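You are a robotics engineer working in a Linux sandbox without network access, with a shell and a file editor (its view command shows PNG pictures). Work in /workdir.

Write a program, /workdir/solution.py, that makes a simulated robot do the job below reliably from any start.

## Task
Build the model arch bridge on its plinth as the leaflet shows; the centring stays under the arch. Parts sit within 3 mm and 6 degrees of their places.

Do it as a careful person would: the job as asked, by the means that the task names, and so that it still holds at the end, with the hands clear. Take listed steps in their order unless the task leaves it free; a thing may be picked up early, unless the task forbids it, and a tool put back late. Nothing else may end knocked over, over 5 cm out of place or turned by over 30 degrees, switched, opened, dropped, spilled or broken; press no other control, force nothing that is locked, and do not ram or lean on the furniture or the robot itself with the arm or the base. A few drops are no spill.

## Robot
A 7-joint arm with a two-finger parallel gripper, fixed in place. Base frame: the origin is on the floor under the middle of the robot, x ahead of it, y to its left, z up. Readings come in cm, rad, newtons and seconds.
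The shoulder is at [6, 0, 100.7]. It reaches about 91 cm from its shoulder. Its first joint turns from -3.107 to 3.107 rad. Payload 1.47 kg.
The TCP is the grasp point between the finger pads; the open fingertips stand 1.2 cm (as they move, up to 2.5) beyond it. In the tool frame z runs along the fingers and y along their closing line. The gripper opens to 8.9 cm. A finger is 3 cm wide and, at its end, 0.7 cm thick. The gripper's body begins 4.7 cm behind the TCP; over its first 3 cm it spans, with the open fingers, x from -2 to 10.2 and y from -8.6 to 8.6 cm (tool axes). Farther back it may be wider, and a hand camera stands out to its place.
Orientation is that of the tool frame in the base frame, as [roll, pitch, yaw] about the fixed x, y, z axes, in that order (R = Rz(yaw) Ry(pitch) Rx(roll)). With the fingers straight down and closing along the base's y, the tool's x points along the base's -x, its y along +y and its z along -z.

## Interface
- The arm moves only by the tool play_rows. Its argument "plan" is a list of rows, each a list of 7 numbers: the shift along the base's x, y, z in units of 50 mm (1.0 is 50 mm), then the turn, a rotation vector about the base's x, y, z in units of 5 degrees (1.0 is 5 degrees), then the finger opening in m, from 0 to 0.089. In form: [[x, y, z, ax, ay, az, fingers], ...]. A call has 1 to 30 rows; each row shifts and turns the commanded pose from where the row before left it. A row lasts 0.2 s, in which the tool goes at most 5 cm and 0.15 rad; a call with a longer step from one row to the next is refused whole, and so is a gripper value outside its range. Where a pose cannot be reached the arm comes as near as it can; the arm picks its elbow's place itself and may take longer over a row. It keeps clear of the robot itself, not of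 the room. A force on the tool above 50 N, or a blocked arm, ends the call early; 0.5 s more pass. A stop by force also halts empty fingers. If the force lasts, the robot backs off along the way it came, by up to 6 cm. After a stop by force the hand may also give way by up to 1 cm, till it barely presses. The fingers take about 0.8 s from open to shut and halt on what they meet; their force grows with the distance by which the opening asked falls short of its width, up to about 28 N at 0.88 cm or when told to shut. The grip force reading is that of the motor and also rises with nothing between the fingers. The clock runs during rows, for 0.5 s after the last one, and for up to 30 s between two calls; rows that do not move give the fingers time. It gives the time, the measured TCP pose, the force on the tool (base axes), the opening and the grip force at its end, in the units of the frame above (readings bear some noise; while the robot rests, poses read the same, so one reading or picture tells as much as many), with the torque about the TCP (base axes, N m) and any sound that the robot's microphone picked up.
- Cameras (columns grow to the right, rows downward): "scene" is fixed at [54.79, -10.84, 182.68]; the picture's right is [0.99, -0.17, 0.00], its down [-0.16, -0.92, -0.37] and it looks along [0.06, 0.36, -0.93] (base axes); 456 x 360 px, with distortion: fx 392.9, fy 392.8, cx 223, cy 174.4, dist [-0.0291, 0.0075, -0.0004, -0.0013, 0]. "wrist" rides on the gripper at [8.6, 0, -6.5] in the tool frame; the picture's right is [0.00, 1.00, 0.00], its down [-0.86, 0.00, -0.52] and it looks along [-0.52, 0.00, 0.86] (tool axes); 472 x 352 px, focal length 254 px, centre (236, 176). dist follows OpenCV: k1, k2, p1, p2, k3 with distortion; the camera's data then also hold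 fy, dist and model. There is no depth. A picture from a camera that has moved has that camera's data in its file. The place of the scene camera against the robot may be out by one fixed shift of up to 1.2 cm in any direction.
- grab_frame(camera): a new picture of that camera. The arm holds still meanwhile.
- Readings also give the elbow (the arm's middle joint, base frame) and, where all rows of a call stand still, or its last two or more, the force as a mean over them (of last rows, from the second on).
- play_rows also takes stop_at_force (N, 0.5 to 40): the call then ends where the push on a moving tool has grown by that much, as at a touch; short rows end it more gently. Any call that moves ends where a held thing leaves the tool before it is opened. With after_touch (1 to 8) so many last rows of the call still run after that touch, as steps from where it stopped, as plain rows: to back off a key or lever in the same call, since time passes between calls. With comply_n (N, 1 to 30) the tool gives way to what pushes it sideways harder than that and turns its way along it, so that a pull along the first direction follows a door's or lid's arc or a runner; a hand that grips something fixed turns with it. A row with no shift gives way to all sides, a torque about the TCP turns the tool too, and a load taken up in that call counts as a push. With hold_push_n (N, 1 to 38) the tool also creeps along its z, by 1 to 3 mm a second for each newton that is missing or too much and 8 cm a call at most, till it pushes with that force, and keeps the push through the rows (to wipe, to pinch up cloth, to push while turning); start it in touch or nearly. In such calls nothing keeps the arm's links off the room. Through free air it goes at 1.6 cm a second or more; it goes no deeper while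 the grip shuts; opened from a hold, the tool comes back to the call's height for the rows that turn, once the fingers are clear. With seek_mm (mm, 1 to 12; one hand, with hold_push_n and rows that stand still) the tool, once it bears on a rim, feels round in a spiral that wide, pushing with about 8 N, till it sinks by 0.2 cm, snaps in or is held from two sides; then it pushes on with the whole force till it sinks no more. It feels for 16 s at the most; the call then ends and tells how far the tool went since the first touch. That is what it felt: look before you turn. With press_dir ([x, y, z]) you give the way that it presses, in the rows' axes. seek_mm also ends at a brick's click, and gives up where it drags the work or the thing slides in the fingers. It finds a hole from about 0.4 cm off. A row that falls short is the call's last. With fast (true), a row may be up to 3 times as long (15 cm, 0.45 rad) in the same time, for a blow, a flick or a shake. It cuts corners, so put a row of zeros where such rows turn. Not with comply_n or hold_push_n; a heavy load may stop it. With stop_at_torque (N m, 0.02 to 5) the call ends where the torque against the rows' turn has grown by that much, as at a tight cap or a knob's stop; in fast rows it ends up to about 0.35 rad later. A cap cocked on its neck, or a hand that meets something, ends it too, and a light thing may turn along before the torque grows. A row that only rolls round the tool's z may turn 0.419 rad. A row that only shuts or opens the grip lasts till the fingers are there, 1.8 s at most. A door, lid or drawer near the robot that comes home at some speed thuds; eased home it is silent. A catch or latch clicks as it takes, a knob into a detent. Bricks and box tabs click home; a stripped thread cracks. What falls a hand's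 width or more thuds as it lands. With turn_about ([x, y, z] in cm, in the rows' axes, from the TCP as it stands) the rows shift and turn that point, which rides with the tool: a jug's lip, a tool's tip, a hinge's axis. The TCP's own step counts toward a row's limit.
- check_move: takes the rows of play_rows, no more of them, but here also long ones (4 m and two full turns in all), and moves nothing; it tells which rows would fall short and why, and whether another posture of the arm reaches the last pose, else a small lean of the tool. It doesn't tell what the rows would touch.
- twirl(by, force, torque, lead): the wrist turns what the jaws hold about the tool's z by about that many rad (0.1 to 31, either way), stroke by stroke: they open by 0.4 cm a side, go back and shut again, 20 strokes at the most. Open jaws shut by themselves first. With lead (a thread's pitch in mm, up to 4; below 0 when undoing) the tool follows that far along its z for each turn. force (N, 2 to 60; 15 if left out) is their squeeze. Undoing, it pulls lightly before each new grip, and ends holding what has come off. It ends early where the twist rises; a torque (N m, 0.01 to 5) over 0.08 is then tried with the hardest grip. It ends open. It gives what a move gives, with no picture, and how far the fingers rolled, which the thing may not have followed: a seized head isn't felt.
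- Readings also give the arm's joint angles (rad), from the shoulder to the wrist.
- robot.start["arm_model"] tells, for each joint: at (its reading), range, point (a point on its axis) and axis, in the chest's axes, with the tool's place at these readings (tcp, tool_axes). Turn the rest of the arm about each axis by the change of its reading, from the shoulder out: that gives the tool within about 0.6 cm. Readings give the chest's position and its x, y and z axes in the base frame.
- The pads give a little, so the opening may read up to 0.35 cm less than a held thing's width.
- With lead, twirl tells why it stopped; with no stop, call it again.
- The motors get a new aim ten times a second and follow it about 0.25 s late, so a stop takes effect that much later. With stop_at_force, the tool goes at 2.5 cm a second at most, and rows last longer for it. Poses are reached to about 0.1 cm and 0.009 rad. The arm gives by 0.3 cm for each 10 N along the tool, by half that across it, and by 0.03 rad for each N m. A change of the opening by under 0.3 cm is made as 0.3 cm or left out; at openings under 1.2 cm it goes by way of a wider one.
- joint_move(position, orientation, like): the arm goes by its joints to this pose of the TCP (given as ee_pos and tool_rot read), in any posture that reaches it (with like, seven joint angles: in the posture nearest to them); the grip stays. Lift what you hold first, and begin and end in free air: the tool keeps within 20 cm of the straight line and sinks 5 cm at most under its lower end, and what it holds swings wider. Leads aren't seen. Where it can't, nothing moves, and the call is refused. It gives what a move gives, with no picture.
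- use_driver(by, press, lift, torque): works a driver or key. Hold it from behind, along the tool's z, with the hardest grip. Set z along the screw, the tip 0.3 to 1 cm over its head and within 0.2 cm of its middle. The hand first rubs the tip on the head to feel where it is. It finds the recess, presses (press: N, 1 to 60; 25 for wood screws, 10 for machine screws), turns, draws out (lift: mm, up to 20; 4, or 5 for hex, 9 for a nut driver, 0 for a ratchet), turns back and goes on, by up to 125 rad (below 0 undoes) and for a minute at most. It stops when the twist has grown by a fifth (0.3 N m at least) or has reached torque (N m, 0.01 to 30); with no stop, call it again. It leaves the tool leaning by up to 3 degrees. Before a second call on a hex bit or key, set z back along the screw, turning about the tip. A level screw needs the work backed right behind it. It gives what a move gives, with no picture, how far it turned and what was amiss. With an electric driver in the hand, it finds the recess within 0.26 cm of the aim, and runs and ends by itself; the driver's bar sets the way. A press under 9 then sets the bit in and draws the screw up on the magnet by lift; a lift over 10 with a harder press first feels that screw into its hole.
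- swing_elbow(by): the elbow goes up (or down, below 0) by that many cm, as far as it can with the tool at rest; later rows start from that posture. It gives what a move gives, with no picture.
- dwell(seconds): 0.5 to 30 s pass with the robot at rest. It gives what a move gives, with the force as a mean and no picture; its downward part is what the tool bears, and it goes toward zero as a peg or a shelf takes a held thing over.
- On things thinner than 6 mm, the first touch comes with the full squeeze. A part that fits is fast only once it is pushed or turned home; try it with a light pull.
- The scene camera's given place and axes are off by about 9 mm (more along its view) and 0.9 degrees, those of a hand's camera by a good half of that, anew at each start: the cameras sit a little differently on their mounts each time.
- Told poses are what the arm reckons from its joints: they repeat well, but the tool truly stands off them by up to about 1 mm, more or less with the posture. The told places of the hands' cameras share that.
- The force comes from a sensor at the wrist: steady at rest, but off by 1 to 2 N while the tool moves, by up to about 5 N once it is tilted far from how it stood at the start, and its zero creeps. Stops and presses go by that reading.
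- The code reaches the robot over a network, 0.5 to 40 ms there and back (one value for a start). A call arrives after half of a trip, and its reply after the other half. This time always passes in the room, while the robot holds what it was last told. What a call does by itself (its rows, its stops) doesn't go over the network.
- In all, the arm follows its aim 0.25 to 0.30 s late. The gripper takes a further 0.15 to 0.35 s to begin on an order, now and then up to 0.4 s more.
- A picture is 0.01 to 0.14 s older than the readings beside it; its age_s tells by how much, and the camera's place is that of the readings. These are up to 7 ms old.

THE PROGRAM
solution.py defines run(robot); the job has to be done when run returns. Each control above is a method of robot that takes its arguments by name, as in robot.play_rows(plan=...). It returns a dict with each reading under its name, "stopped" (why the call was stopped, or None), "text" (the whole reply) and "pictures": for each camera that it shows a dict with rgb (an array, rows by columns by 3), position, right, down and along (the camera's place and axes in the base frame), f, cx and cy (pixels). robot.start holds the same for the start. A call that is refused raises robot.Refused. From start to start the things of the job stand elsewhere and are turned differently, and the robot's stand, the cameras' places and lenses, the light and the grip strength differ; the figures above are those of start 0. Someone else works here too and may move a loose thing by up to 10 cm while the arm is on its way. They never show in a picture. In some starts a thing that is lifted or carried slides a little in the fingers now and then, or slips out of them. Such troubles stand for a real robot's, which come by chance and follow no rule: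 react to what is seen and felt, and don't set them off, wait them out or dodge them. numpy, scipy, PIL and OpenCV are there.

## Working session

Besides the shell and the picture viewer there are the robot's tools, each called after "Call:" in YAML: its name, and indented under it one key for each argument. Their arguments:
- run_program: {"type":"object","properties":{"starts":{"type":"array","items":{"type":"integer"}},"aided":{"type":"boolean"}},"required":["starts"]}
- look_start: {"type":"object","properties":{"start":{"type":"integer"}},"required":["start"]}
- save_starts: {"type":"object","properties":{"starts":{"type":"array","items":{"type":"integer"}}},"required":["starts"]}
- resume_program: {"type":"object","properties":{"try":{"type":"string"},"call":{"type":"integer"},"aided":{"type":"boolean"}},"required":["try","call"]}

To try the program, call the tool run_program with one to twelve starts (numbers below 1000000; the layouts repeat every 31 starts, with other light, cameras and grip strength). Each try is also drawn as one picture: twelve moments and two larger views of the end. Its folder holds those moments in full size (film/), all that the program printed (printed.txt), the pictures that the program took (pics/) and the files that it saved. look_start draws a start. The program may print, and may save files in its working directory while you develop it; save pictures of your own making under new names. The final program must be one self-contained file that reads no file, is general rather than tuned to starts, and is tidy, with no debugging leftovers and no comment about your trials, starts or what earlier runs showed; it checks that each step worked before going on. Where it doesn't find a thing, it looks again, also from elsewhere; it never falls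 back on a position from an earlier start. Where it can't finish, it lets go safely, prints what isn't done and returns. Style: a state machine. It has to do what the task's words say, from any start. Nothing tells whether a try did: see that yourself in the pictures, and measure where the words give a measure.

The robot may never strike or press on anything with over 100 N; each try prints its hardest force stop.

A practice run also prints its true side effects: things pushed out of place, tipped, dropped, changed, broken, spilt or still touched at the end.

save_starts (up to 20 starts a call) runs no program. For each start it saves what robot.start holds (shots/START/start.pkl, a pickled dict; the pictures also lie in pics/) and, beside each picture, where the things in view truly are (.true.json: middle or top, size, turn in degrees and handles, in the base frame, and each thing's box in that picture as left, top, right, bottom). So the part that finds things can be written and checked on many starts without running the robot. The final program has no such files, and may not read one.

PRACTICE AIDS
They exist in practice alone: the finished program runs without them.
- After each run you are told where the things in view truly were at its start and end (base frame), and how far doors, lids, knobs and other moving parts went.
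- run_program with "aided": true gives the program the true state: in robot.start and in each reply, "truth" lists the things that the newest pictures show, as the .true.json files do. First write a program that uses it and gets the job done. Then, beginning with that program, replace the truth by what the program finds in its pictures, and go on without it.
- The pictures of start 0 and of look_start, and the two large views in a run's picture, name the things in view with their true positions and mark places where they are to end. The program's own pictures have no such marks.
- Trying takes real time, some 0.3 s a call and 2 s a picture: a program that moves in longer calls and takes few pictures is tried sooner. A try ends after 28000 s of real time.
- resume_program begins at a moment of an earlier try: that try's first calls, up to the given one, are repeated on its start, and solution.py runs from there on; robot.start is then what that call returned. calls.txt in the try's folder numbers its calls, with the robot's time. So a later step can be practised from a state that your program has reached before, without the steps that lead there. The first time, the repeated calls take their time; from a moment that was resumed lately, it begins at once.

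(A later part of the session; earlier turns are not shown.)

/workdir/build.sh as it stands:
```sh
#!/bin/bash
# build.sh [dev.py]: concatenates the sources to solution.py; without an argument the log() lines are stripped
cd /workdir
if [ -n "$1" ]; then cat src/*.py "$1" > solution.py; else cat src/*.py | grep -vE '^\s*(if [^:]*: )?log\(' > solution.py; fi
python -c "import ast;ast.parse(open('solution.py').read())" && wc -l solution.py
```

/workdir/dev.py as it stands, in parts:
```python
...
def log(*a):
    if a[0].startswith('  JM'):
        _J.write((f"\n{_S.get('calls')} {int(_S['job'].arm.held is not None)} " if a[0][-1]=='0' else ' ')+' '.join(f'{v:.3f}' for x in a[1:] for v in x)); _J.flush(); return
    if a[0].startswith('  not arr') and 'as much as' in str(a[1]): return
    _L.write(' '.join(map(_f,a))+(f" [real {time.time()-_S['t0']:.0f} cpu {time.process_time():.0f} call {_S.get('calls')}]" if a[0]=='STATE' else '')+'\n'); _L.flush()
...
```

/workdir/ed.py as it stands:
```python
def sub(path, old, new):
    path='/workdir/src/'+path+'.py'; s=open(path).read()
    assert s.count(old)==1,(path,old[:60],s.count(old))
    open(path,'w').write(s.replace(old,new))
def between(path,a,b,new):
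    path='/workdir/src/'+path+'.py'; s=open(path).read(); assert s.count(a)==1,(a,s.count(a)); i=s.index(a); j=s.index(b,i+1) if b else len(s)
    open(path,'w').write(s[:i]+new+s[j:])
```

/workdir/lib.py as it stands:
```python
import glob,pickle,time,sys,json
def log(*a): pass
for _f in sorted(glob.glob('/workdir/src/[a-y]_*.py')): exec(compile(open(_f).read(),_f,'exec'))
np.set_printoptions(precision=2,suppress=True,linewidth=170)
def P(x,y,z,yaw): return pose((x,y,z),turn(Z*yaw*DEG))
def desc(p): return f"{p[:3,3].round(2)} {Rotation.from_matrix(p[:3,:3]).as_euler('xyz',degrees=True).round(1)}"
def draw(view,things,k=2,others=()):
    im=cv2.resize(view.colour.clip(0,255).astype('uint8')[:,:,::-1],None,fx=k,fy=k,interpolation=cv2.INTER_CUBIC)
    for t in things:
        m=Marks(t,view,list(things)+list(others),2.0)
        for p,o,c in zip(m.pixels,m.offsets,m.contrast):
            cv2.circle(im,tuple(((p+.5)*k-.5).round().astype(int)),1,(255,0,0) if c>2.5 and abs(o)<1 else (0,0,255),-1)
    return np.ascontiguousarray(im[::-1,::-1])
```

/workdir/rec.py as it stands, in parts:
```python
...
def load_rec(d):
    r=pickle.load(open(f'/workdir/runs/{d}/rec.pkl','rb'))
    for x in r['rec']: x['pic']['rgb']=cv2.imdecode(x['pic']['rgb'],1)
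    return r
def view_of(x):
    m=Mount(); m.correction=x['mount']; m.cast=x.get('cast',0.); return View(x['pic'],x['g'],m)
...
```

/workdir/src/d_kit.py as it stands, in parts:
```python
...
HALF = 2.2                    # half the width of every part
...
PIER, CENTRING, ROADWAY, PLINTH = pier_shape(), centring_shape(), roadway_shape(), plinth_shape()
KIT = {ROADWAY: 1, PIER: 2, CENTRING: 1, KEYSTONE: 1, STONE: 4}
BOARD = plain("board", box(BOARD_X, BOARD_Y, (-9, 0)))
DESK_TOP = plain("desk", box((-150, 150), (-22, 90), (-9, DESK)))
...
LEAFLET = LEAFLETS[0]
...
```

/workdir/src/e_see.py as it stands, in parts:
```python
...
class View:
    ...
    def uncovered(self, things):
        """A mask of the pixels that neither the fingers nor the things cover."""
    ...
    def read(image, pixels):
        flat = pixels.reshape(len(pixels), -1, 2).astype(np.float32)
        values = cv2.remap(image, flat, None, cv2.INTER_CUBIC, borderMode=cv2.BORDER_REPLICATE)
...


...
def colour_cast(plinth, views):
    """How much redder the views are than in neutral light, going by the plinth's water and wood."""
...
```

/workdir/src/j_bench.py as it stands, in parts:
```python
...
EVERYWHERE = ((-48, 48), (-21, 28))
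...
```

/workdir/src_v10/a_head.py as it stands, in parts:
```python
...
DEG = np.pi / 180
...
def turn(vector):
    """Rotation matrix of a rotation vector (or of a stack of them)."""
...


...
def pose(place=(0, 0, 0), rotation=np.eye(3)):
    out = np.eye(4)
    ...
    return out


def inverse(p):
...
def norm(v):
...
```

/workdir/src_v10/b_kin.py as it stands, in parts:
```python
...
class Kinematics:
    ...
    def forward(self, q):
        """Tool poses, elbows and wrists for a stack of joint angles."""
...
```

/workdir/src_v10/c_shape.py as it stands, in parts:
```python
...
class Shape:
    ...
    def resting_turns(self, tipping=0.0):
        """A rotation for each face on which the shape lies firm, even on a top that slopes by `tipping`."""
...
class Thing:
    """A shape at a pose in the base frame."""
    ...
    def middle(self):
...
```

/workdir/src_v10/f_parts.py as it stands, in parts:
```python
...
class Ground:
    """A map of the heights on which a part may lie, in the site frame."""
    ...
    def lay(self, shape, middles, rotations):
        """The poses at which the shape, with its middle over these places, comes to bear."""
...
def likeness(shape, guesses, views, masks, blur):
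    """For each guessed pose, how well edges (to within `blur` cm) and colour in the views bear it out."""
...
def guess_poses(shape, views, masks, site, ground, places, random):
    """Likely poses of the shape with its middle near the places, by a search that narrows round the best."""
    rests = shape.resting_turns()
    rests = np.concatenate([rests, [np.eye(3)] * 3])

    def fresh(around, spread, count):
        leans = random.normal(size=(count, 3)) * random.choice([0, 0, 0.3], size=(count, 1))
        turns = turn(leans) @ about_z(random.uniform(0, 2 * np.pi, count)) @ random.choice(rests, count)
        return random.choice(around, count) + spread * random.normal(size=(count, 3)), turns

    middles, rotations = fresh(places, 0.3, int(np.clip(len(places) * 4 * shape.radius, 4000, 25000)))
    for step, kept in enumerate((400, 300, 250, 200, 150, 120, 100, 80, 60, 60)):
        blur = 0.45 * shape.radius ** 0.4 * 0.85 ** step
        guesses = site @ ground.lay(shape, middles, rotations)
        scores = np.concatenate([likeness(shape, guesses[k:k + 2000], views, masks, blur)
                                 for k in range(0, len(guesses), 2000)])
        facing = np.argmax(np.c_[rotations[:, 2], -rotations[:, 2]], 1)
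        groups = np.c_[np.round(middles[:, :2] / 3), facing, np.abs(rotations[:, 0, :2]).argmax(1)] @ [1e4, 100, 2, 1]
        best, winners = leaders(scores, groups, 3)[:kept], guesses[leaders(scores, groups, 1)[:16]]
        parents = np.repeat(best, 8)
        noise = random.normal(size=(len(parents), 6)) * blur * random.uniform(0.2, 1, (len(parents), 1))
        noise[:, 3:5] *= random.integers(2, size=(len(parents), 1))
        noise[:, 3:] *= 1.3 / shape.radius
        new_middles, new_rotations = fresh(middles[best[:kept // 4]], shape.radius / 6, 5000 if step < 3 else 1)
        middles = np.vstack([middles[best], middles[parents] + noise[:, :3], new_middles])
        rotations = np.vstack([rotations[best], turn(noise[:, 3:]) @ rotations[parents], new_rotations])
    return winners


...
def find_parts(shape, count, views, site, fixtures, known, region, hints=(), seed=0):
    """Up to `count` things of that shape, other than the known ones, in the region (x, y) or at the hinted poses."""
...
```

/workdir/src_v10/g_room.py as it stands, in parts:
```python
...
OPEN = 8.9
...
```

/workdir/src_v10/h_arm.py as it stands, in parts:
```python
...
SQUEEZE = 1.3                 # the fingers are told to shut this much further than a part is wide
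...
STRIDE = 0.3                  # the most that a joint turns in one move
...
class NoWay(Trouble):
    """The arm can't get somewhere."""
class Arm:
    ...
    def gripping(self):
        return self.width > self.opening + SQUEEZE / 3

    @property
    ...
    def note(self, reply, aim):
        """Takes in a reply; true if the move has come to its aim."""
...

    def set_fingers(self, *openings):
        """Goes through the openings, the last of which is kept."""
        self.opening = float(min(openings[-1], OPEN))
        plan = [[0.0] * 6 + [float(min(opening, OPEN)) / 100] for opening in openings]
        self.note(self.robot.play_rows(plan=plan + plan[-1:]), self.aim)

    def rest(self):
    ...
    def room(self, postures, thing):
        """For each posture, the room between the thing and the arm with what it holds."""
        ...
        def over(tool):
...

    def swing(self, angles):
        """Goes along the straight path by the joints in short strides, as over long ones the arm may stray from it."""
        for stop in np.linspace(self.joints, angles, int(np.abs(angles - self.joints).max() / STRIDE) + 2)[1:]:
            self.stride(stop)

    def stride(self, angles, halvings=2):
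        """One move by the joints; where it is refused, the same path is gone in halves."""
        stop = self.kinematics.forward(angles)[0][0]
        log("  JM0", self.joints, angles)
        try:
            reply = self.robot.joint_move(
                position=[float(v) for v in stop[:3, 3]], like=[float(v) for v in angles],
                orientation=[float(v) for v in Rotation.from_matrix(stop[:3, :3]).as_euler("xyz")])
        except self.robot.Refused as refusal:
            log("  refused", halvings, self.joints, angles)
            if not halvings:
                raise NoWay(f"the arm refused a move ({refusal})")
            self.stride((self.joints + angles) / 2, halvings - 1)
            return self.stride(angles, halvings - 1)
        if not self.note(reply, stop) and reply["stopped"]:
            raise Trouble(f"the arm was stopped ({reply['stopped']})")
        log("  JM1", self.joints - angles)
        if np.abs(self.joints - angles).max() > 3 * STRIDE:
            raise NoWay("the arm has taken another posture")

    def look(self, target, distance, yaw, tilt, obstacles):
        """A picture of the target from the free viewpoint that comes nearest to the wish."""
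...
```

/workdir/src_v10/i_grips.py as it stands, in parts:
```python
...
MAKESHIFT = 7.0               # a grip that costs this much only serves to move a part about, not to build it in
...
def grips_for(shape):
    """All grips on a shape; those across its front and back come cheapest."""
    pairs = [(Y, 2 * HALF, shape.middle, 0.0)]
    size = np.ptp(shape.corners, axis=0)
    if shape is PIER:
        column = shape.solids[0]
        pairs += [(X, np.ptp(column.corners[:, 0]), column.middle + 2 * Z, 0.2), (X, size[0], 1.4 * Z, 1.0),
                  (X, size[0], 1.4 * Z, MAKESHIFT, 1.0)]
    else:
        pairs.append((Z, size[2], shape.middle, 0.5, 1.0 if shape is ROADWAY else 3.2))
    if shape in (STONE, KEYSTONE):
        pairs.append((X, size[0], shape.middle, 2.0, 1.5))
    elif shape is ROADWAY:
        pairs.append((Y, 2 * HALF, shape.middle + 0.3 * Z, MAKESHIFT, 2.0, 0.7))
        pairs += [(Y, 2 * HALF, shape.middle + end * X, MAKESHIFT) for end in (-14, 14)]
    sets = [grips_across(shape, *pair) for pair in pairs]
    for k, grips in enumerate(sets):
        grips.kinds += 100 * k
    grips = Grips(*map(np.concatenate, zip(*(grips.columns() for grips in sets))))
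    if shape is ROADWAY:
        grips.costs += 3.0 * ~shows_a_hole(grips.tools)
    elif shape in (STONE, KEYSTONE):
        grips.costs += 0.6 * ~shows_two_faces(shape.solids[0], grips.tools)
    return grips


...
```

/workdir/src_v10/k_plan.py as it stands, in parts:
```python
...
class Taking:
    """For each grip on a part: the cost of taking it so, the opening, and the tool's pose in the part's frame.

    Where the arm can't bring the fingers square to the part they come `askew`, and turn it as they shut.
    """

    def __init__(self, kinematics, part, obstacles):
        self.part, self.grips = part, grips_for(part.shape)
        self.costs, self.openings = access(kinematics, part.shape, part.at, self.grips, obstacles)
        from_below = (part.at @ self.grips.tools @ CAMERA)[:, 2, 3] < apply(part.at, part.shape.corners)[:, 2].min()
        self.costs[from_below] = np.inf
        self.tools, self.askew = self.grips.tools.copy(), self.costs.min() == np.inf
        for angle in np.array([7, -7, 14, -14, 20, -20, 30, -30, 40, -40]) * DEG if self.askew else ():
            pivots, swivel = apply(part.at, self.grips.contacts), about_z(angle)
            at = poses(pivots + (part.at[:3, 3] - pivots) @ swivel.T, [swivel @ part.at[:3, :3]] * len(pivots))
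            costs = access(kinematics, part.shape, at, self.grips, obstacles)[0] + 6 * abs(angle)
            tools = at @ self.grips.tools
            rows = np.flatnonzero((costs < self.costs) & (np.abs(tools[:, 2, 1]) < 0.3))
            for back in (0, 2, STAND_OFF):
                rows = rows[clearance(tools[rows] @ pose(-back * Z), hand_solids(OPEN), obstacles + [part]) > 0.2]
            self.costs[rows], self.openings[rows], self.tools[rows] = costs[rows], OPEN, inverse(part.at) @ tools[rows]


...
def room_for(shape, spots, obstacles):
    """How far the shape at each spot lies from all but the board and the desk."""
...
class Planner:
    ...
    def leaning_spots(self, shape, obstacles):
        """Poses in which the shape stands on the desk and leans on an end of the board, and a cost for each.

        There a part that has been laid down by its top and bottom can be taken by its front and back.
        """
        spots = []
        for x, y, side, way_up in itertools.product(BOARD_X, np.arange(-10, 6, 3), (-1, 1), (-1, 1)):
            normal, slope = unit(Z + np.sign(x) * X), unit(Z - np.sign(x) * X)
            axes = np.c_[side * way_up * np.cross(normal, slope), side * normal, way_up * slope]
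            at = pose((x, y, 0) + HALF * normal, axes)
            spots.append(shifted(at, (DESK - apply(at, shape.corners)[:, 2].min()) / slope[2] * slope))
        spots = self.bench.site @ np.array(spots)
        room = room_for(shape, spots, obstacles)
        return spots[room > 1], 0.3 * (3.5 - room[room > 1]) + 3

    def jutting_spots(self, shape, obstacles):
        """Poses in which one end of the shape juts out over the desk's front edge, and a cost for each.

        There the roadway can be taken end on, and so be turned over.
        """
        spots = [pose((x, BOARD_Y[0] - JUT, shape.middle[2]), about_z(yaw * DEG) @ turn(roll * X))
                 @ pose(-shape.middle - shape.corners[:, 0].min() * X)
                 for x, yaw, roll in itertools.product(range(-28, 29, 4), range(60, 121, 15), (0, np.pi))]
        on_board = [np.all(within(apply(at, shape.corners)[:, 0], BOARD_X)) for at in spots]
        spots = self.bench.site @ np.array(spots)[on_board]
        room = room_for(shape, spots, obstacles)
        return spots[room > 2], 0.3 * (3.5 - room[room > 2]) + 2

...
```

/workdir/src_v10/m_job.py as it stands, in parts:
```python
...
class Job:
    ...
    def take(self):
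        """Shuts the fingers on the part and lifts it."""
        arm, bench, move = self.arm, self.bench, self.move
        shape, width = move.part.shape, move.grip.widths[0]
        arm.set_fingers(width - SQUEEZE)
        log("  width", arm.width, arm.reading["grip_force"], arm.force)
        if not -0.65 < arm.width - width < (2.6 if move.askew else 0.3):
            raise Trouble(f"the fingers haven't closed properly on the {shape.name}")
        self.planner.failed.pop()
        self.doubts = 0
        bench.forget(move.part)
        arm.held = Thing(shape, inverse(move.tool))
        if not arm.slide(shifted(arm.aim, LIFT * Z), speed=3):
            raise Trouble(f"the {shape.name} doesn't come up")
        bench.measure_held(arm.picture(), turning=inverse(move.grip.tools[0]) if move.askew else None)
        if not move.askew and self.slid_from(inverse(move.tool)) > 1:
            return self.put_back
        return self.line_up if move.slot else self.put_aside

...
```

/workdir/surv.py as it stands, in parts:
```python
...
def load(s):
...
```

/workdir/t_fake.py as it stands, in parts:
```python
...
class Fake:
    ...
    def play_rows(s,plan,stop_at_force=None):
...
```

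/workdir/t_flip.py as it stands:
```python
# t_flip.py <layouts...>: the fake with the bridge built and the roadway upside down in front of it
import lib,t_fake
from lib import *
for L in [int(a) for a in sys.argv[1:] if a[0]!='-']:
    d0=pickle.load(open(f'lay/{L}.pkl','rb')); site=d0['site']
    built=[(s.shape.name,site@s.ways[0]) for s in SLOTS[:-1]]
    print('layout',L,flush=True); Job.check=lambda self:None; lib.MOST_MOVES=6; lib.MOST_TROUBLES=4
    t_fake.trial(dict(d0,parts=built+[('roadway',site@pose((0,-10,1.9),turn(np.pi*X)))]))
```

```bash
cd /workdir; cat > /tmp/e1.py <<'EOF'
from ed import *
# B: parapet grips
sub('i_grips','''        pairs += [(Y, 2 * HALF, shape.middle + end * X, MAKESHIFT) for end in (-14, 14)]
''','''        pairs += [(Y, 2 * HALF, shape.middle + end * X, MAKESHIFT) for end in (-14, 14)]
        pairs += [(Y, np.ptp(wall.corners[:, 1]), wall.middle, MAKESHIFT + 1, 2.0, 0.7) for wall in shape.solids[1:]]
''')
sub('h_arm','''        return self.width > self.opening + SQUEEZE / 3
''','''        return self.width > self.opening + (SQUEEZE / 3 if self.opening else 0.1)
''')
sub('h_arm','''    def set_fingers(self, *openings):
        """Goes through the openings, the last of which is kept."""
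        self.opening = float(min(openings[-1], OPEN))
        plan = [[0.0] * 6 + [float(min(opening, OPEN)) / 100] for opening in openings]
        self.note(self.robot.play_rows(plan=plan + plan[-1:]), self.aim)
''','''    def set_fingers(self, opening):
        self.opening = float(np.clip(opening, 0, OPEN))
        self.note(self.robot.play_rows(plan=[[0.0] * 6 + [self.opening / 100]] * 2), self.aim)
''')
sub('m_job','''        if not -0.65 < arm.width - width < (2.6 if move.askew else 0.3):
''','''        if not (arm.gripping and -0.65 < arm.width - width < (2.6 if move.askew else 0.3)):
''')
# C: askew sweep
sub('k_plan','''            rows = np.flatnonzero((costs < self.costs) & (np.abs(tools[:, 2, 1]) < 0.3))
''','''            rows = np.flatnonzero((costs < self.costs) & (np.abs(tools[:, 2, 1]) < 0.3))
            rows = rows[room_for(part.shape, at[rows], obstacles) > -0.3]
''')
sub('k_plan','''    Where the arm can't bring the fingers square to the part they come `askew`, and turn it as they shut.
''','''    Where the fingers can't come square to the part they come `askew`, if it has room to turn as they shut.
''')
# D: jutting spots away from the robot; step back
sub('k_plan','''        room = room_for(shape, spots, obstacles)
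        return spots[room > 2], 0.3 * (3.5 - room[room > 2]) + 2
''','''        room = room_for(shape, spots, obstacles)
        ends = spots[:, :3, 3] + shape.corners[:, 0].min() * spots[:, :3, 0]
        cramped = np.maximum(45 - norm((ends - self.kinematics.shoulder)[:, :2]), 0) / 2
        return spots[room > 2], (0.3 * (3.5 - room) + cramped + 2)[room > 2]
''')
sub('k_plan','''        There the roadway can be taken end on, and so be turned over.
''','''        There the roadway can be taken end on, and so be turned over; the hand needs room between it and the robot.
''')
between('h_arm','    def swing(self, angles):','        stop = self.kinematics.forward(angles)[0][0]','''    def swing(self, angles):
        """Goes along the straight path by the joints in short strides, as over long ones the arm may stray from it.

        Where it gets no further, it goes back the way it came.
        """
        stops = np.linspace(self.joints, angles, int(np.abs(angles - self.joints).max() / STRIDE) + 2)
        for k in range(1, len(stops)):
            if not self.stride(stops[k]):
                for stop in stops[k - 1::-1]:
                    self.stride(stop)
                raise NoWay("the arm refuses a move")

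    def stride(self, angles, halvings=2):
        """One move by the joints; where it is refused, the same path is gone in halves.  False if that is, too."""
''')
between('h_arm','        except self.robot.Refused as refusal:','        if not self.note(reply, stop)','''        except self.robot.Refused:
            log("  refused", halvings, self.joints, angles)
            return halvings > 0 and all(self.stride(half, halvings - 1) for half in ((self.joints + angles) / 2, angles))
''')
sub('h_arm','''            raise NoWay("the arm has taken another posture")
''','''            raise NoWay("the arm has taken another posture")
        return True
''')
EOF
grep -n "set_fingers" src/*.py dev.py t_fake.py t_flip.py | head -20; python /tmp/e1.py && echo done; cat t_x.py; cat t_fake.py | head -120
```

```text
src/h_arm.py:68:    def set_fingers(self, *openings):
src/m_job.py:98:        arm.set_fingers(move.opening)
src/m_job.py:124:        arm.set_fingers(width - SQUEEZE)
src/m_job.py:300:        arm.set_fingers(move.opening)
src/m_job.py:314:            arm.set_fingers(self.move.opening)
src/m_job.py:336:            arm.set_fingers(arm.width + SPARES[1])
done
from lib import *
import lib,rec
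r=rec.load_rec('032_start600064')['rec']; x=r[108]; site=x['site']
views=[rec.view_of(y) for y in r[98:109]]; parts=[Thing(rec.NAMES[n],a) for n,a in x['parts']]
fix=[Thing(s,site) for s in(BOARD,DESK_TOP)]+[Thing(PLINTH,x['plinth']),Thing(LEAFLET,site@pose(4*Y))]
lib.log=print
for roll in (150,155,160):
    t=Thing(ROADWAY,site@pose((-.3,-5.2,1.85),turn(X*(180+180-roll)*DEG))@pose(-ROADWAY.middle)); fit([t],views,parts,reaches=(8,5,3,2,1.5),spread=(.5,.2))
    print(desc(inverse(site)@t.at@pose(ROADWAY.middle)),agreement(t,views,parts),[round(overlap(t,o),2) for o in fix+parts])
print([(q['name'],q.get('centre'),q.get('tilt')) for q in x['truth'] if q['name']=='roadway'])
for seed in range(3): print([desc(inverse(site)@p.at@pose(ROADWAY.middle)) for p in find_parts(ROADWAY,1,views,site,fix,parts,EVERYWHERE,(),seed)])
# t_fake.py <layout files or survey starts...> : runs the state machine on a kinematic fake with perfect perception
import lib,os
from lib import *
NAMES={s.name:s for s in KIT}
VERB='-v' in sys.argv
def layouts():
    return {int(f.split('/')[-1][:-4]):f for f in glob.glob('/workdir/lay/*.pkl')}
class Fake:
    class Refused(Exception): pass
    def __init__(s,start):
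        s.start=dict(start,pictures={'scene':None}); s.kin=Kinematics(start); s.q=np.array(start['joint angles']); s.w=8.9; s.t=0; s.n=0
        s.p=s.kin.forward(s.q)[0][0]; s.jump=0; s.expo={}
    def rep(s,stopped=None):
        s.n+=1
        return dict(stopped=stopped,time_s=s.t,ee_pos=s.p[:3,3].copy(),tool_rot=Rotation.from_matrix(s.p[:3,:3]).as_euler('xyz'),ft_force=[0,0,0],moment=[0,0,0],grip_width=s.w,grip_force=0,**{'joint angles':s.q.copy()})
    def dwell(s,seconds): s.t+=seconds; return s.rep()
    def grab_frame(s,camera):
        c=s.p@CAMERA
        return dict(pictures={camera:dict(rgb=np.zeros((352,472,3),np.uint8),position=c[:3,3],right=c[:3,0],down=c[:3,1],along=c[:3,2],f=254,cx=236,cy=176)})
    def joint_move(s,position,orientation,like):
        if s.job.arm.held: # exposure
            m=(inverse(s.job.bench.site)@s.kin.forward(s.q+np.linspace(0,1,30)[:,None]*(np.array(like)-s.q))[0])@np.r_[s.job.arm.held.middle,1]
            s.expo.setdefault(s.job.moves,[]).append((m[:,1].min(),m[:,2].max()))
        s.p=pose(position,Rotation.from_euler('xyz',orientation).as_matrix()); s.t+=np.abs(np.array(like)-s.q).max()/.8+1; s.q=np.array(like); return s.rep()
    def play_rows(s,plan,stop_at_force=None):
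        j=s.job
        for r in plan:
            p=nudged(s.p,np.r_[np.array(r[:3])*5,np.array(r[3:6])*5*DEG]); s.t+=.2
            if j.arm.held and stop_at_force and r[2]<0 and j.seat is not None and norm((p-j.seat)[:2,3])<1.5 and p[2,3]<j.seat[2,3] and r[2]>-0.06: return s.rep('touch')
            q,st=s.kin.best(p,s.q,3.0)
            if st[0]==np.inf: print('   FAKE unreachable row'); return s.rep('unreachable')
            if np.abs(q[0]-s.q).max()>1: print('   FAKE posture jump',s.q,q[0])
            s.p,s.q=p,q[0]
            s.w=r[6]*100
            if j.move and s.w<j.move.grip.widths[0]-.5: s.w=j.move.grip.widths[0]
        return s.rep()
def trial(d):
    f=Fake(d['start']); job=f.job=Job(f); b=job.bench; out=[]
    def find_site(p,side): b.site=b.plinth.at=d['site']; return [b.look(*w) for w in PLINTH_VIEWS]
    def find_missing(*a):
        if not b.parts: b.parts=[Thing(NAMES[n],a) for n,a in d['parts']]
    def measure_held(view,turning=None):
        if turning is not None: job.arm.held.at=turning
    b.find_site,b.find_missing,b.measure_held=find_site,find_missing,measure_held
    b.update=b.steady=b.follow_plinth=lambda *a,**k:None; b.refit=lambda part,*a,**k:(part,1.0)
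    def log(*a):
        if a[0]=='MOVE':
            m=a[1]; c=lambda at:apply(inverse(b.site)@at,m.part.shape.middle).round(0).astype(int).tolist()
            tl=lambda t:int(np.arccos(-t[2,2])/DEG)
            out.append(f"{m.part.shape.name[-5:]}{c(m.part.at)}>{m.slot.name if m.slot else str(c(m.target))+str((inverse(b.site)@m.target)[2,:3].round(1))} k{m.grip.kinds[0]} t{tl(m.part.at@m.tool)}/{tl(m.target@m.grip.tools[0])}{' ASKEW%d'%(norm(difference(m.tool,m.grip.tools[0])[3:])/DEG) if m.askew else ''}")
            if VERB: print('  ',out[-1],flush=True)
        elif a[0]=='  route':
            job.legs+=max(a[1]-1,0)
            if a[3]<1.5 and a[1]: print('   lesser route',a,job.moves)
        elif a[0]=='  carry': print('   c%.1f+%.1f+%.1f'%a[1:],end='')
        elif VERB and a[0] in('table','best spot'): print('  ',*a)
    lib.log=log; job.legs=0; job.run()
    print('   y/z',' '.join('%.0f/%.0f'%(min(a for a,b in v),max(b for a,b in v)) for v in f.expo.values()))
    print('   moves',job.moves-1,'troubles',job.troubles,'time %.0f'%f.t,'legs',job.legs,'|',' ; '.join(o for o in out if '>[' in o or 't_drop' in sys.argv[0]))
if __name__=='__main__':
    L=layouts()
    for s in [int(a) for a in sys.argv[1:] if a[0]!='-'] or sorted(L):
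        print('layout',s,flush=True); t=time.time(); trial(pickle.load(open(L[s],'rb'))); print('   cpu %.0f'%(time.time()-t),flush=True)
```

```bash
cd /workdir; cat > /tmp/e2.py <<'EOF'
from ed import *
sub('f_parts','''    rests = shape.resting_turns()
    rests = np.concatenate([rests, [np.eye(3)] * 3])
''','''    rests = np.concatenate([shape.resting_turns(), [np.eye(3)] * 3])
    if shape is ROADWAY:
        rests = np.concatenate([rests, turn(np.outer((-155, -25, 25, 155), DEG * X))])      # lying along an edge
''')
EOF
python /tmp/e2.py; time python t_x.py 2>&1 | tail -12; cat t_find.py | head -40
```

```text
[-0.31 -5.13  1.82] [-151.1   -0.1   -0.3] (np.float64(0.7455166716842083), 1092.0) [np.float64(0.1), np.float64(-1.4), np.float64(-0.08), np.float64(-15.33), np.float64(-0.57), np.float64(-0.58), np.float64(-0.61), np.float64(-1.27), np.float64(-1.2), np.float64(-2.26), np.float64(-2.05), np.float64(-3.27)]
[-0.33 -5.13  1.81] [-152.4   -0.1   -0.3] (np.float64(0.7415457491039511), 1083.0) [np.float64(0.09), np.float64(-1.41), np.float64(-0.02), np.float64(-15.61), np.float64(-0.59), np.float64(-0.61), np.float64(-0.62), np.float64(-1.23), np.float64(-1.18), np.float64(-2.3), np.float64(-2.1), np.float64(-3.19)]
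[-0.33 -5.13  1.81] [-152.5   -0.1   -0.3] (np.float64(0.7394511507623823), 1081.0) [np.float64(0.09), np.float64(-1.41), np.float64(-0.02), np.float64(-15.64), np.float64(-0.59), np.float64(-0.62), np.float64(-0.62), np.float64(-1.23), np.float64(-1.17), np.float64(-2.3), np.float64(-2.1), np.float64(-3.19)]
[('roadway', [57.3, 21.7, 83.3], 154)]
rivals roadway 1286 [np.float64(0.78)]
['[-0.29 -5.13  1.82] [-151.8   -0.1   -0.3]']
rivals roadway 1286 []
[]
rivals roadway 1286 []
[]
from surv import *
for s in ([int(a) for a in sys.argv[1:]] or FILES):
    views,tags,pl,T,d=load(s); site=pl.at; known=[]
    fixtures=[Thing(x,site) for x in (BOARD,DESK_TOP,PLINTH,LEAFLET)]
    line=f'{s} ';t0=time.time()
    for shape in (ROADWAY,PIER,CENTRING,KEYSTONE,STONE):
        f=find_parts(shape,KIT[shape],views,site,fixtures,known,((-46,46),(-21,26))); r=find_parts.rivals
        tr=[t for t in T if NAMES.get(t['name']) is shape]
        err=lambda th:min(norm(th.middle-t['centre']) for t in tr)
        rest=[(sc,th) for sc,th in r if not any(same_place(th,g,.5) for g in f)]
        line+=f"| {shape.name[:3]} "+' '.join(f"{sc*100:.0f}"+('' if err(th)<.4 else f'BAD{err(th):.1f}') for sc,th in r if th in f)+(' MISS' if len(f)<KIT[shape] else '')
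        if rest: line+=f" ({rest[0][0]*100:.0f}/{err(rest[0][1]):.1f})"
        known+=f
    print(line,'%.0fs'%(time.time()-t0),flush=True)
real	0m12.265s
user	0m12.030s
sys	0m0.695s
```

```bash
cd /workdir; cat rec.py | head -50; cat t_cast.py | head -30; ls runs | awk -F_ '{print $1}' | sort | uniq -c | tail -12
```

```text
# rec.py <run dir> <idx...> : overlays what the program believed AFTER each picture (state at the next one) -> v/rec.png
from lib import *
NAMES={s.name:s for s in KIT}
def load_rec(d):
    r=pickle.load(open(f'/workdir/runs/{d}/rec.pkl','rb'))
    for x in r['rec']: x['pic']['rgb']=cv2.imdecode(x['pic']['rgb'],1)
    return r
def view_of(x):
    m=Mount(); m.correction=x['mount']; m.cast=x.get('cast',0.); return View(x['pic'],x['g'],m)
def things_of(x,v):
    t=[Thing(NAMES[n],a) for n,a in x['parts']]+[Thing(PLINTH,x.get('plinth',x['site']))]
    if x['held']: t.append(Thing(NAMES[x['held'][0]],v.hand@x['held'][1]))
    return t
def sheet(ims,cols,out='v/rec.png'):
    while len(ims)%cols: ims.append(ims[0]*0)
    cv2.imwrite(out,np.vstack([np.hstack(ims[i:i+cols]) for i in range(0,len(ims),cols)]))
if __name__=='__main__':
    r=load_rec(sys.argv[1])['rec']; ims=[]
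    ids=[a for a in sys.argv[2:] if not a.startswith('-')]
    k=1.5 if len(ids)<=4 else 1
    for a in ids:
        i=int(a); v=view_of(r[i]); x=r[min(i+1,len(r)-1)] if '-n' in sys.argv else r[i]
        im=draw(v,[] if '-p' in sys.argv else things_of(x,v),k); cv2.putText(im,a,(5,20),0,.7,(0,255,255),2); ims.append(im)
    sheet(ims,2 if len(ims)<=4 else 3)
# colours of the surfaces in the first pictures of all recorded runs
from lib import *
import rec,os
rows=[]; seen=set()
for f in sorted(glob.glob('runs/*/rec.pkl')):
    run=f.split('/')[1]; st=run.split('start')[1]
    if st in seen: continue
    try:
        r=pickle.load(open(f,'rb'))['rec']
        x=next(x for x in r if len(x['parts'])>=8)
    except Exception: continue
    if x['parts'] and max(np.abs(apply(inverse(x['site']),a[:3,3])[2]) for n,a in x['parts'] if n=='keystone')>5: continue
    seen.add(st); site=x['site']; vs=[]
    for y in r[:12]:
        y['pic']['rgb']=cv2.imdecode(y['pic']['rgb'],1); y['mount']=x['mount']; vs.append(rec.view_of(y))
    parts=[Thing(rec.NAMES[n],a) for n,a in x['parts'] if n!='roadway']
    def red(P,views,oth=parts):
        o=[]
        for v in views:
            p=P[v.shows(P,oth)]; c,w=v.project(p)[0].round().astype(int).T; o+=list(v.redness[w,c])
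        return np.percentile(o,[5,50,95]) if o else np.full(3,np.nan)
    g=lambda xs,ys,z:apply(site,[(a,b,z) for a in xs for b in ys])
    out=[red(g(np.arange(-9,9),(-13.3,-13,-12.7),.7),vs),red(g(np.arange(-5,5.1),(-3.5,3.5),1.7),vs[:6])[1:2],red(g(np.arange(-12,12.1),(-1,0,1),1.2),vs[:6])[1:2],red(g(np.arange(-12,12.1),(-8,8),0),vs[:6])[1:2]]
    for sh in (STONE,PIER,CENTRING,KEYSTONE):
        o=[]
        for p in parts:
            if p.shape is sh: o.append(red(apply(p.at,sh.core),vs,[q for q in parts if q is not p]))
        out.append(np.nanmean(o,0))
    rows.append((st,np.concatenate(out)))
pickle.dump(rows,open('data/cast.pkl','wb'))
     12 021
     12 022
     12 023
      1 024
      1 025
      1 026
     12 027
      6 028
      6 029
      1 030
      1 031
      6 032
```

```bash
cd /workdir; cat > t_road.py <<'EOF'
# roadway search in the recorded first surveys
from lib import *
import rec,lib
for f in sorted(glob.glob('runs/02[78]*/rec.pkl'))+sorted(glob.glob('runs/032*/rec.pkl')):
    r=pickle.load(open(f,'rb'))['rec']
    try: x=next(x for x in r if len(x['parts'])>=9)
    except StopIteration: continue
    site=x['site']; vs=[]
    for y in r[1:12]:
        y['pic']['rgb']=cv2.imdecode(y['pic']['rgb'],1); y['mount']=x['mount']; vs.append(rec.view_of(y))
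    pl=Thing(PLINTH,site); vs[0].mount.cast=c=colour_cast(pl,vs[:5])
    for y in r[1:12]: y['cast']=c
    vs=[rec.view_of(y) for y in r[1:12]]
    true=[Thing(ROADWAY,a) for n,a in x['parts'] if n=='roadway'][0]
    fix=[Thing(s,site) for s in(BOARD,DESK_TOP)]+[pl,Thing(LEAFLET,site@pose(4*Y))]
    out=[]
    for seed in range(3):
        g=find_parts(ROADWAY,1,vs,site,fix,[],EVERYWHERE,(),2*seed); out.append('%.2f'%norm(g[0].middle-true.middle) if g else '-')
    print(f.split('/')[1],'%.2f'%c,out,flush=True)
EOF
time python t_road.py
```

```text
027_start500005 -0.02 ['0.01', '0.01', '-']
027_start500021 0.04 ['0.03', '0.03', '0.03']
027_start600003 -0.04 ['0.03', '-', '0.03']
027_start600005 0.01 ['0.04', '0.04', '0.04']
027_start600006 0.03 ['0.01', '0.01', '0.01']
027_start600010 -0.07 ['0.03', '-', '0.03']
027_start600013 -0.03 ['0.02', '0.02', '0.02']
027_start600016 -0.06 ['0.02', '0.02', '0.02']
027_start600019 -0.02 ['0.02', '0.02', '0.02']
027_start600021 -0.00 ['0.02', '0.02', '0.02']
027_start600024 0.02 ['0.03', '0.03', '0.03']
027_start600031 -0.02 ['0.03', '0.03', '0.03']
028_start500021 0.04 ['0.04', '0.04', '0.04']
028_start500029 -0.03 ['-', '0.01', '0.01']
028_start600016 -0.06 ['0.02', '0.02', '0.03']
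028_start600040 -0.07 ['0.03', '0.03', '-']
028_start600041 -0.02 ['0.02', '0.02', '0.02']
028_start600043 0.12 ['0.02', '0.02', '-']
032_start600060 -0.11 ['32.16', '32.17', '32.16']
032_start600061 -0.02 ['0.01', '0.01', '-']
032_start600062 -0.02 ['0.03', '0.03', '0.03']
032_start600063 -0.02 ['0.02', '0.02', '0.02']
032_start600064 0.02 ['0.04', '0.04', '0.04']
032_start600065 0.00 ['0.01', '0.01', '0.01']
real	3m59.323s
user	3m57.112s
sys	0m9.567s
```

```bash
cd /workdir; time python t_fake.py 0 6 16 26 29 1 2 2>&1 | grep -v "^   y/z" | sed 's/   c[0-9.+]*//g' | cut -c1-260; cat t_flip.py | head -30
```

```text
Still running in the background as job /tmp/bash_jobs.1000/50f1f0977cae (pid 13664).
```

```bash
cd /workdir; cat > /tmp/t1.py <<'EOF'
import sys; sys.path.insert(0,'/workdir')
from lib import *
import rec
r=pickle.load(open('/workdir/runs/032_start600060/rec.pkl','rb'))['rec']
for i,x in enumerate(r[:16]):
    print(i,len(x['parts']),[Thing(ROADWAY,a).middle.round(1) for n,a in x['parts'] if n=='roadway'],[q.get('centre') for q in x['truth'] if q['name']=='roadway'])
EOF
python /tmp/t1.py; grep -n "rivals roadway\|found" runs/032_start600060/log.txt | head -12 | cut -c1-200
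```

```text
0 0 [] [[55.5, 19.4, 82.4]]
1 0 [] [[55.5, 19.4, 82.4]]
2 0 [] [[55.5, 19.4, 82.4]]
3 0 [] [[55.5, 19.4, 82.4]]
4 0 [] [[55.5, 19.4, 82.4]]
5 0 [] [[55.5, 19.4, 82.4]]
6 0 [] [[55.5, 19.4, 82.4]]
7 0 [] [[55.5, 19.4, 82.4]]
8 0 [] [[55.5, 19.4, 82.4]]
9 0 [] [[55.5, 19.4, 82.4]]
10 0 [] [[55.5, 19.4, 82.4]]
11 0 [] [[55.5, 19.4, 82.4]]
12 8 [] [[55.5, 19.4, 82.4]]
13 8 [] [[55.5, 19.4, 82.4]]
14 8 [] [[55.5, 19.4, 82.4]]
15 8 [] [[55.5, 19.4, 82.4]]
29:rivals roadway 1393 []
32:found pier mid[24.81  4.52  5.36] rpy[  -0.1    0.3 -145.2] err[-0.   -0.05  0.04]
34:found pier mid[-24.87   6.07   5.37] rpy[  -0.1   -0.1 -123.9] err[ 0.03 -0.05  0.03]
37:found centring mid[-24.49  -3.44   3.22] rpy[  -0.4   -0.  -177.2] err[ 0.   -0.06  0.  ]
40:found keystone mid[38.21 -2.5   0.44] rpy[ 2.1 77.8 -7.4] err[-0.04  0.03  0.14]
43:found arch stone mid[ 31.56 -15.15   1.37] rpy[ -0.   -0.1 -30.6] err[ 0.03 -0.06 -0.01]
45:found arch stone mid[24.35 -9.91  1.39] rpy[  0.2   0.  -72.5] err[ 0.   -0.07 -0.01]
47:found arch stone mid[-20.51 -12.48   1.44] rpy[-0.7  0.2 -3. ] err[-0.04 -0.09  0.03]
49:found arch stone mid[-27.1  -11.56   1.44] rpy[-0.2  0.  11.7] err[ 0.03 -0.09  0.03]
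50:rivals roadway 1162 []
51:rivals roadway 1162 []
94:rivals roadway 1009 []
```

```bash
cat /tmp/bash_jobs.1000/50f1f0977cae/stdout /tmp/bash_jobs.1000/50f1f0977cae/stderr
```

```text
layout 0
The bridge stands.
   moves 10 troubles 0 time 675 legs 21 | pier[37, 7, 5]>[-24, 5, 5][ 0. -0.  1.] k25 t53/69 ASKEW14
pu 86
layout 6
   lesser route ('  route', 3, 4, 0.7) 2
The bridge stands.
   moves 13 troubles 0 time 843 legs 34 | pier[29, 20, 1]>[24, -1, 2][-0.  1.  0.] k240 t50/49 ASKEW13 ; pier[24, -1, 2]>[24, -1, 5][-0. -0.  1.] k146 t10/79 ; stone[35, -11, 1]>[-22, -5, 1][-0. -0.  1.] k251 t21/29 ; stone[37, 0, 0]>[-28, -1, 2][1.  0.  0.2] 
pu 139
layout 16
   lesser route ('  route', 4, 0, 0.5) 2
The bridge stands.
   moves 11 troubles 0 time 761 legs 33 | pier[24, 19, 1]>[-42, -9, 1][ 0. -1.  0.] k232 t50/49 ASKEW14 ; pier[-42, -9, 1]>[-42, -9, 4][0. 0. 1.] k126 t10/79
pu 100
layout 26
The bridge stands.
   moves 10 troubles 0 time 757 legs 24 | pier[29, 19, 1]>[-42, -3, 1][-0. -1.  0.] k232 t50/50
pu 71
layout 29
The bridge stands.
   moves 11 troubles 0 time 739 legs 27 | pier[33, 16, 4]>[24, 3, 5][0. 0. 1.] k147 t69/69 ASKEW29 ; stone[35, -17, 1]>[-22, -5, 1][ 0. -0.  1.] k257 t3/29
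pu 105
layout 1
The bridge stands.
   moves 9 troubles 0 time 743 legs 21 | 
pu 49
layout 2
The bridge stands.
   moves 10 troubles 0 time 708 legs 25 | stone[37, 0, 1]>[-22, 5, 2][-1.   0.   0.2] k124 t59/31
pu 65
# t_flip.py <layouts...>: the fake with the bridge built and the roadway upside down in front of it
import lib,t_fake
from lib import *
for L in [int(a) for a in sys.argv[1:] if a[0]!='-']:
    d0=pickle.load(open(f'lay/{L}.pkl','rb')); site=d0['site']
    built=[(s.shape.name,site@s.ways[0]) for s in SLOTS[:-1]]
    print('layout',L,flush=True); Job.check=lambda self:None; lib.MOST_MOVES=6; lib.MOST_TROUBLES=4
    t_fake.trial(dict(d0,parts=built+[('roadway',site@pose((0,-10,1.9),turn(np.pi*X)))]))

real	10m16.315s
user	10m16.184s
sys	0m3.101s
```

```bash
cd /workdir; sed -i "s/true=\[Thing(ROADWAY,a) for n,a in x\['parts'\] if n=='roadway'\]\[0\]/true=np.array([q['centre'] for q in r[1]['truth'] if q['name']=='roadway'][0])/; s/true.middle/true/" t_road.py; mkdir -p /tmp/old && cp -r src /tmp/old/ && cp lib.py rec.py t_road.py /tmp/old/ && ln -sfn /workdir/runs /tmp/old/runs; cat lib.py | head -20
```

```text
import glob,pickle,time,sys,json
def log(*a): pass
for _f in sorted(glob.glob('/workdir/src/[a-y]_*.py')): exec(compile(open(_f).read(),_f,'exec'))
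np.set_printoptions(precision=2,suppress=True,linewidth=170)
def P(x,y,z,yaw): return pose((x,y,z),turn(Z*yaw*DEG))
def desc(p): return f"{p[:3,3].round(2)} {Rotation.from_matrix(p[:3,:3]).as_euler('xyz',degrees=True).round(1)}"
def draw(view,things,k=2,others=()):
    im=cv2.resize(view.colour.clip(0,255).astype('uint8')[:,:,::-1],None,fx=k,fy=k,interpolation=cv2.INTER_CUBIC)
    for t in things:
        m=Marks(t,view,list(things)+list(others),2.0)
        for p,o,c in zip(m.pixels,m.offsets,m.contrast):
            cv2.circle(im,tuple(((p+.5)*k-.5).round().astype(int)),1,(255,0,0) if c>2.5 and abs(o)<1 else (0,0,255),-1)
    return np.ascontiguousarray(im[::-1,::-1])
```

```bash
cd /tmp/old; sed -i 's#/workdir/src/#/tmp/old/src/#' lib.py; sed -i 's/    if shape is ROADWAY:\n        rests/XX/' src/f_parts.py; python - <<'EOF'
s=open('/tmp/old/src/f_parts.py').read()
s=s.replace("    if shape is ROADWAY:\n        rests =","    if False:\n        rests =")
open('/tmp/old/src/f_parts.py','w').write(s)
EOF
export OMP_NUM_THREADS=1; (python t_road.py > /tmp/old/out.txt &) ; cd /workdir; python t_flip.py 2 2>&1 | grep -v "^   y/z" | sed 's/   c[0-9.+]*//g' | cut -c1-400; sleep 120; cat /tmp/old/out.txt
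```

```text
layout 2
The bridge stands.
   moves 3 troubles 0 time 275 legs 11 | adway[0, -10, 1]>[25, -8, 1][-0.  0. -1.] k36 t0/0 ; adway[25, -8, 1]>[24, -8, 1][-0.  0.  1.] k309 t89/89
027_start500005 -0.02 ['0.16', '0.16', '0.16']
027_start500021 0.04 ['0.13', '0.13', '0.13']
027_start600003 -0.04 ['0.12', '0.12', '0.12']
027_start600005 0.01 ['0.08', '0.08', '0.08']
027_start600006 0.03 ['0.10', '0.10', '0.10']
027_start600010 -0.07 ['0.15', '0.15', '0.15']
027_start600013 -0.03 ['0.11', '0.11', '0.11']
027_start600016 -0.06 ['0.11', '0.11', '0.11']
027_start600019 -0.02 ['0.11', '0.11', '0.11']
027_start600021 -0.00 ['0.09', '0.09', '0.09']
027_start600024 0.02 ['0.15', '0.15', '0.15']
027_start600031 -0.02 ['0.10', '0.10', '0.10']
028_start500021 0.04 ['0.11', '0.11', '0.11']
028_start500029 -0.03 ['0.27', '0.27', '-']
028_start600016 -0.06 ['0.13', '0.13', '0.13']
028_start600040 -0.07 ['0.14', '0.14', '0.14']
028_start600041 -0.02 ['0.18', '0.18', '0.18']
028_start600043 0.12 ['0.11', '0.11', '0.11']
```

```bash
cd /workdir; cat > /tmp/e3.py <<'EOF'
from ed import *
sub('f_parts','''    def fresh(around, spread, count):
        leans =''','''    def fresh(around, spread, each):
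        count = int(each * len(rests))
        leans =''')
sub('f_parts','''fresh(places, 0.3, int(np.clip(len(places) * 4 * shape.radius, 4000, 25000)))''','''fresh(places, 0.3, np.clip(len(places) * shape.radius / 2, 450, 2800))''')
sub('f_parts','''shape.radius / 6, 5000 if step < 3 else 1)''','''shape.radius / 6, 550 if step < 3 else 1)''')
EOF
python /tmp/e3.py; python - <<'EOF'
from lib import *
print({s.name:len(s.resting_turns()) for s in KIT})
EOF
export OMP_NUM_THREADS=1; (python t_x.py | tail -6 > /tmp/tx.txt &); time python t_road.py; cat /tmp/tx.txt
```

```text
{'roadway': 6, 'pier': 6, 'centring': 4, 'keystone': 6, 'arch stone': 6}
027_start500005 -0.02 ['0.16', '0.16', '0.16']
027_start500021 0.04 ['0.13', '0.13', '0.13']
027_start600003 -0.04 ['0.12', '0.12', '0.12']
027_start600005 0.01 ['0.08', '0.08', '0.08']
027_start600006 0.03 ['0.10', '0.10', '0.10']
027_start600010 -0.07 ['0.15', '0.15', '0.15']
027_start600013 -0.03 ['0.11', '0.11', '0.11']
027_start600016 -0.06 ['0.11', '0.11', '0.11']
027_start600019 -0.02 ['0.11', '0.11', '0.11']
027_start600021 -0.00 ['0.09', '0.09', '0.09']
027_start600024 0.02 ['0.15', '0.15', '0.15']
027_start600031 -0.02 ['0.10', '0.10', '0.10']
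028_start500021 0.04 ['0.11', '0.11', '0.11']
028_start500029 -0.03 ['0.27', '0.27', '0.27']
028_start600016 -0.06 ['0.13', '0.13', '0.13']
028_start600040 -0.07 ['0.14', '0.14', '0.14']
028_start600041 -0.02 ['-', '0.18', '0.18']
028_start600043 0.12 ['0.12', '0.11', '0.11']
032_start600060 -0.11 ['0.04', '0.04', '0.04']
032_start600061 -0.02 ['0.13', '0.12', '0.12']
032_start600062 -0.02 ['0.12', '0.12', '0.12']
032_start600063 -0.02 ['0.11', '0.11', '0.11']
032_start600064 0.02 ['0.12', '0.12', '0.12']
032_start600065 0.00 ['0.12', '0.12', '0.12']
rivals roadway 1286 []
[]
rivals roadway 1286 []
[]
rivals roadway 1286 []
[]
real	4m23.211s
user	4m0.627s
sys	0m14.309s
```

```bash
cd /workdir; cat > /tmp/t2.py <<'EOF'
import sys; sys.path.insert(0,'/workdir')
from lib import *
import lib,rec
r=rec.load_rec('032_start600064')['rec']; x=r[108]; site=x['site']
views=[rec.view_of(y) for y in r[98:109]]; parts=[Thing(rec.NAMES[n],a) for n,a in x['parts']]
fix=[Thing(s,site) for s in(BOARD,DESK_TOP)]+[Thing(PLINTH,x['plinth']),Thing(LEAFLET,site@pose(4*Y))]
t=Thing(ROADWAY,site@pose((-.3,-5.13,1.82),turn(X*-152*DEG))@pose(-ROADWAY.middle))
masks=[v.uncovered(parts) for v in views]; g=Ground(site,fix+parts)
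laid=site@g.lay(ROADWAY,np.array([[-.3,-5.13,0]]),turn(X*-152*DEG)[None])
print(desc(inverse(site)@laid[0]@pose(ROADWAY.middle)))
for blur in (1.28,.8,.5,.3): print(blur,likeness(ROADWAY,np.array([t.at,laid[0]]),views,masks,blur))
_l=lib.likeness
def L(shape,gs,v,m,blur):
    s=_l(shape,gs,v,m,blur); d=norm(gs[:,:3,3]+gs[:,:3,:3]@shape.middle-t.middle); near=(d<1.5)&(np.abs(gs[:,:3,0]@t.at[:3,0])>.99)
    L.rows.append((blur,s.max(),np.sort(s)[-min(50,len(s))],near.sum(),s[near].max(initial=0))); return s
L.rows=[]; lib.likeness=L
find_parts(ROADWAY,1,views,site,fix,parts,EVERYWHERE,(),0)
a=np.array(L.rows)
for b in np.unique(a[:,0])[::-1]:
    q=a[a[:,0]==b]; print(round(b,2),q[:,1].max().round(2),q[:,2].max().round(2),q[:,3].sum(),q[:,4].max().round(2))
EOF
python /tmp/t2.py
```

```text
[-0.3  -5.13  1.87] [-152.   -0.    0.]
1.28 [0.83 0.83]
0.8 [0.77 0.77]
0.5 [0.7 0.7]
0.3 [0.6 0.6]
1.28 0.66 0.52 3.0 0.66
1.09 0.68 0.58 6.0 0.68
0.93 0.66 0.57 14.0 0.65
0.79 0.69 0.57 19.0 0.69
0.67 0.66 0.58 29.0 0.66
0.57 0.62 0.56 33.0 0.62
0.48 0.6 0.53 25.0 0.6
0.41 0.58 0.51 24.0 0.58
0.35 0.56 0.47 24.0 0.56
0.3 0.52 0.44 31.0 0.52
```

```bash
cd /workdir; cp src_v10/f_parts.py /tmp/f_v10.py; diff /tmp/f_v10.py src/f_parts.py; cat > /tmp/e4.py <<'EOF'
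from ed import *
sub('f_parts','''    def fresh(around, spread, each):
        count = int(each * len(rests))
        leans =''','''    def fresh(around, spread, count):
        leans =''')
sub('f_parts','''fresh(places, 0.3, np.clip(len(places) * shape.radius / 2, 450, 2800))''','''fresh(places, 0.3, int(np.clip(len(places) * 4 * shape.radius, 4000, 25000)))''')
sub('f_parts','''shape.radius / 6, 550 if step < 3 else 1)''','''shape.radius / 6, 5000 if step < 3 else 1)''')
sub('f_parts','''    if shape is ROADWAY:
        rests = np.concatenate([rests, turn(np.outer((-155, -25, 25, 155), DEG * X))])      # lying along an edge
''','')
sub('f_parts','''        noise[:, 3:] *= 1.3 / shape.radius
''','''        noise[:, 3:] *= 1.3 / shape.radius
        rolls = blur * random.normal(size=len(parents)) * random.choice([0, 0, 0.4 * (shape is ROADWAY)], len(parents))
        children = turn(noise[:, 3:]) @ rotations[parents] @ turn(np.outer(rolls, X))
''')
sub('f_parts','''turn(noise[:, 3:]) @ rotations[parents], new_rotations])''','''children, new_rotations])''')
EOF
python /tmp/e4.py; sed -i 's/for seed in range(3): print/for seed in range(6): print/' t_x.py; python t_x.py | tail -12
```

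```text
86,87c86,88
<     rests = shape.resting_turns()
<     rests = np.concatenate([rests, [np.eye(3)] * 3])
---
>     rests = np.concatenate([shape.resting_turns(), [np.eye(3)] * 3])
>     if shape is ROADWAY:
>         rests = np.concatenate([rests, turn(np.outer((-155, -25, 25, 155), DEG * X))])      # lying along an edge
89c90,91
<     def fresh(around, spread, count):
---
>     def fresh(around, spread, each):
>         count = int(each * len(rests))
94c96
<     middles, rotations = fresh(places, 0.3, int(np.clip(len(places) * 4 * shape.radius, 4000, 25000)))
---
>     middles, rotations = fresh(places, 0.3, np.clip(len(places) * shape.radius / 2, 450, 2800))
107c109
<         new_middles, new_rotations = fresh(middles[best[:kept // 4]], shape.radius / 6, 5000 if step < 3 else 1)
---
>         new_middles, new_rotations = fresh(middles[best[:kept // 4]], shape.radius / 6, 550 if step < 3 else 1)
rivals roadway 1286 [np.float64(0.78)]
['[-0.29 -5.13  1.82] [-151.6   -0.1   -0.3]']
rivals roadway 1286 [np.float64(0.78)]
['[-0.29 -5.13  1.82] [-151.2   -0.1   -0.3]']
rivals roadway 1286 [np.float64(0.78)]
['[-0.29 -5.13  1.82] [151.4   0.1 179.7]']
rivals roadway 1286 [np.float64(0.77)]
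['[-0.3  -5.13  1.81] [152.7   0.1 179.7]']
rivals roadway 1286 []
[]
rivals roadway 1286 []
[]
```

```bash
cd /workdir; ./build.sh; awk 'length>120 {print FILENAME": "FNR": "length}' solution.py; python t_unused.py; grep -n "log(" solution.py | head
```

```text
2120 solution.py
solution.py: 1175: 121
unused def __getitem__
256:    """The room that a thing takes (convex solids) and its looks: its edges and the range of log(red / green)."""
287:        spacing = 0.1 * 1.3 ** round(np.log(spacing / 0.1) / np.log(1.3))
493:        self.red_to_green = np.log((self.colour[..., 0] + 8) / (self.colour[..., 1] + 8))
713:        red, green, blue = np.log(cv2.GaussianBlur(image.astype(np.float32), (0, 0), 1) + 12).transpose(2, 0, 1)
```

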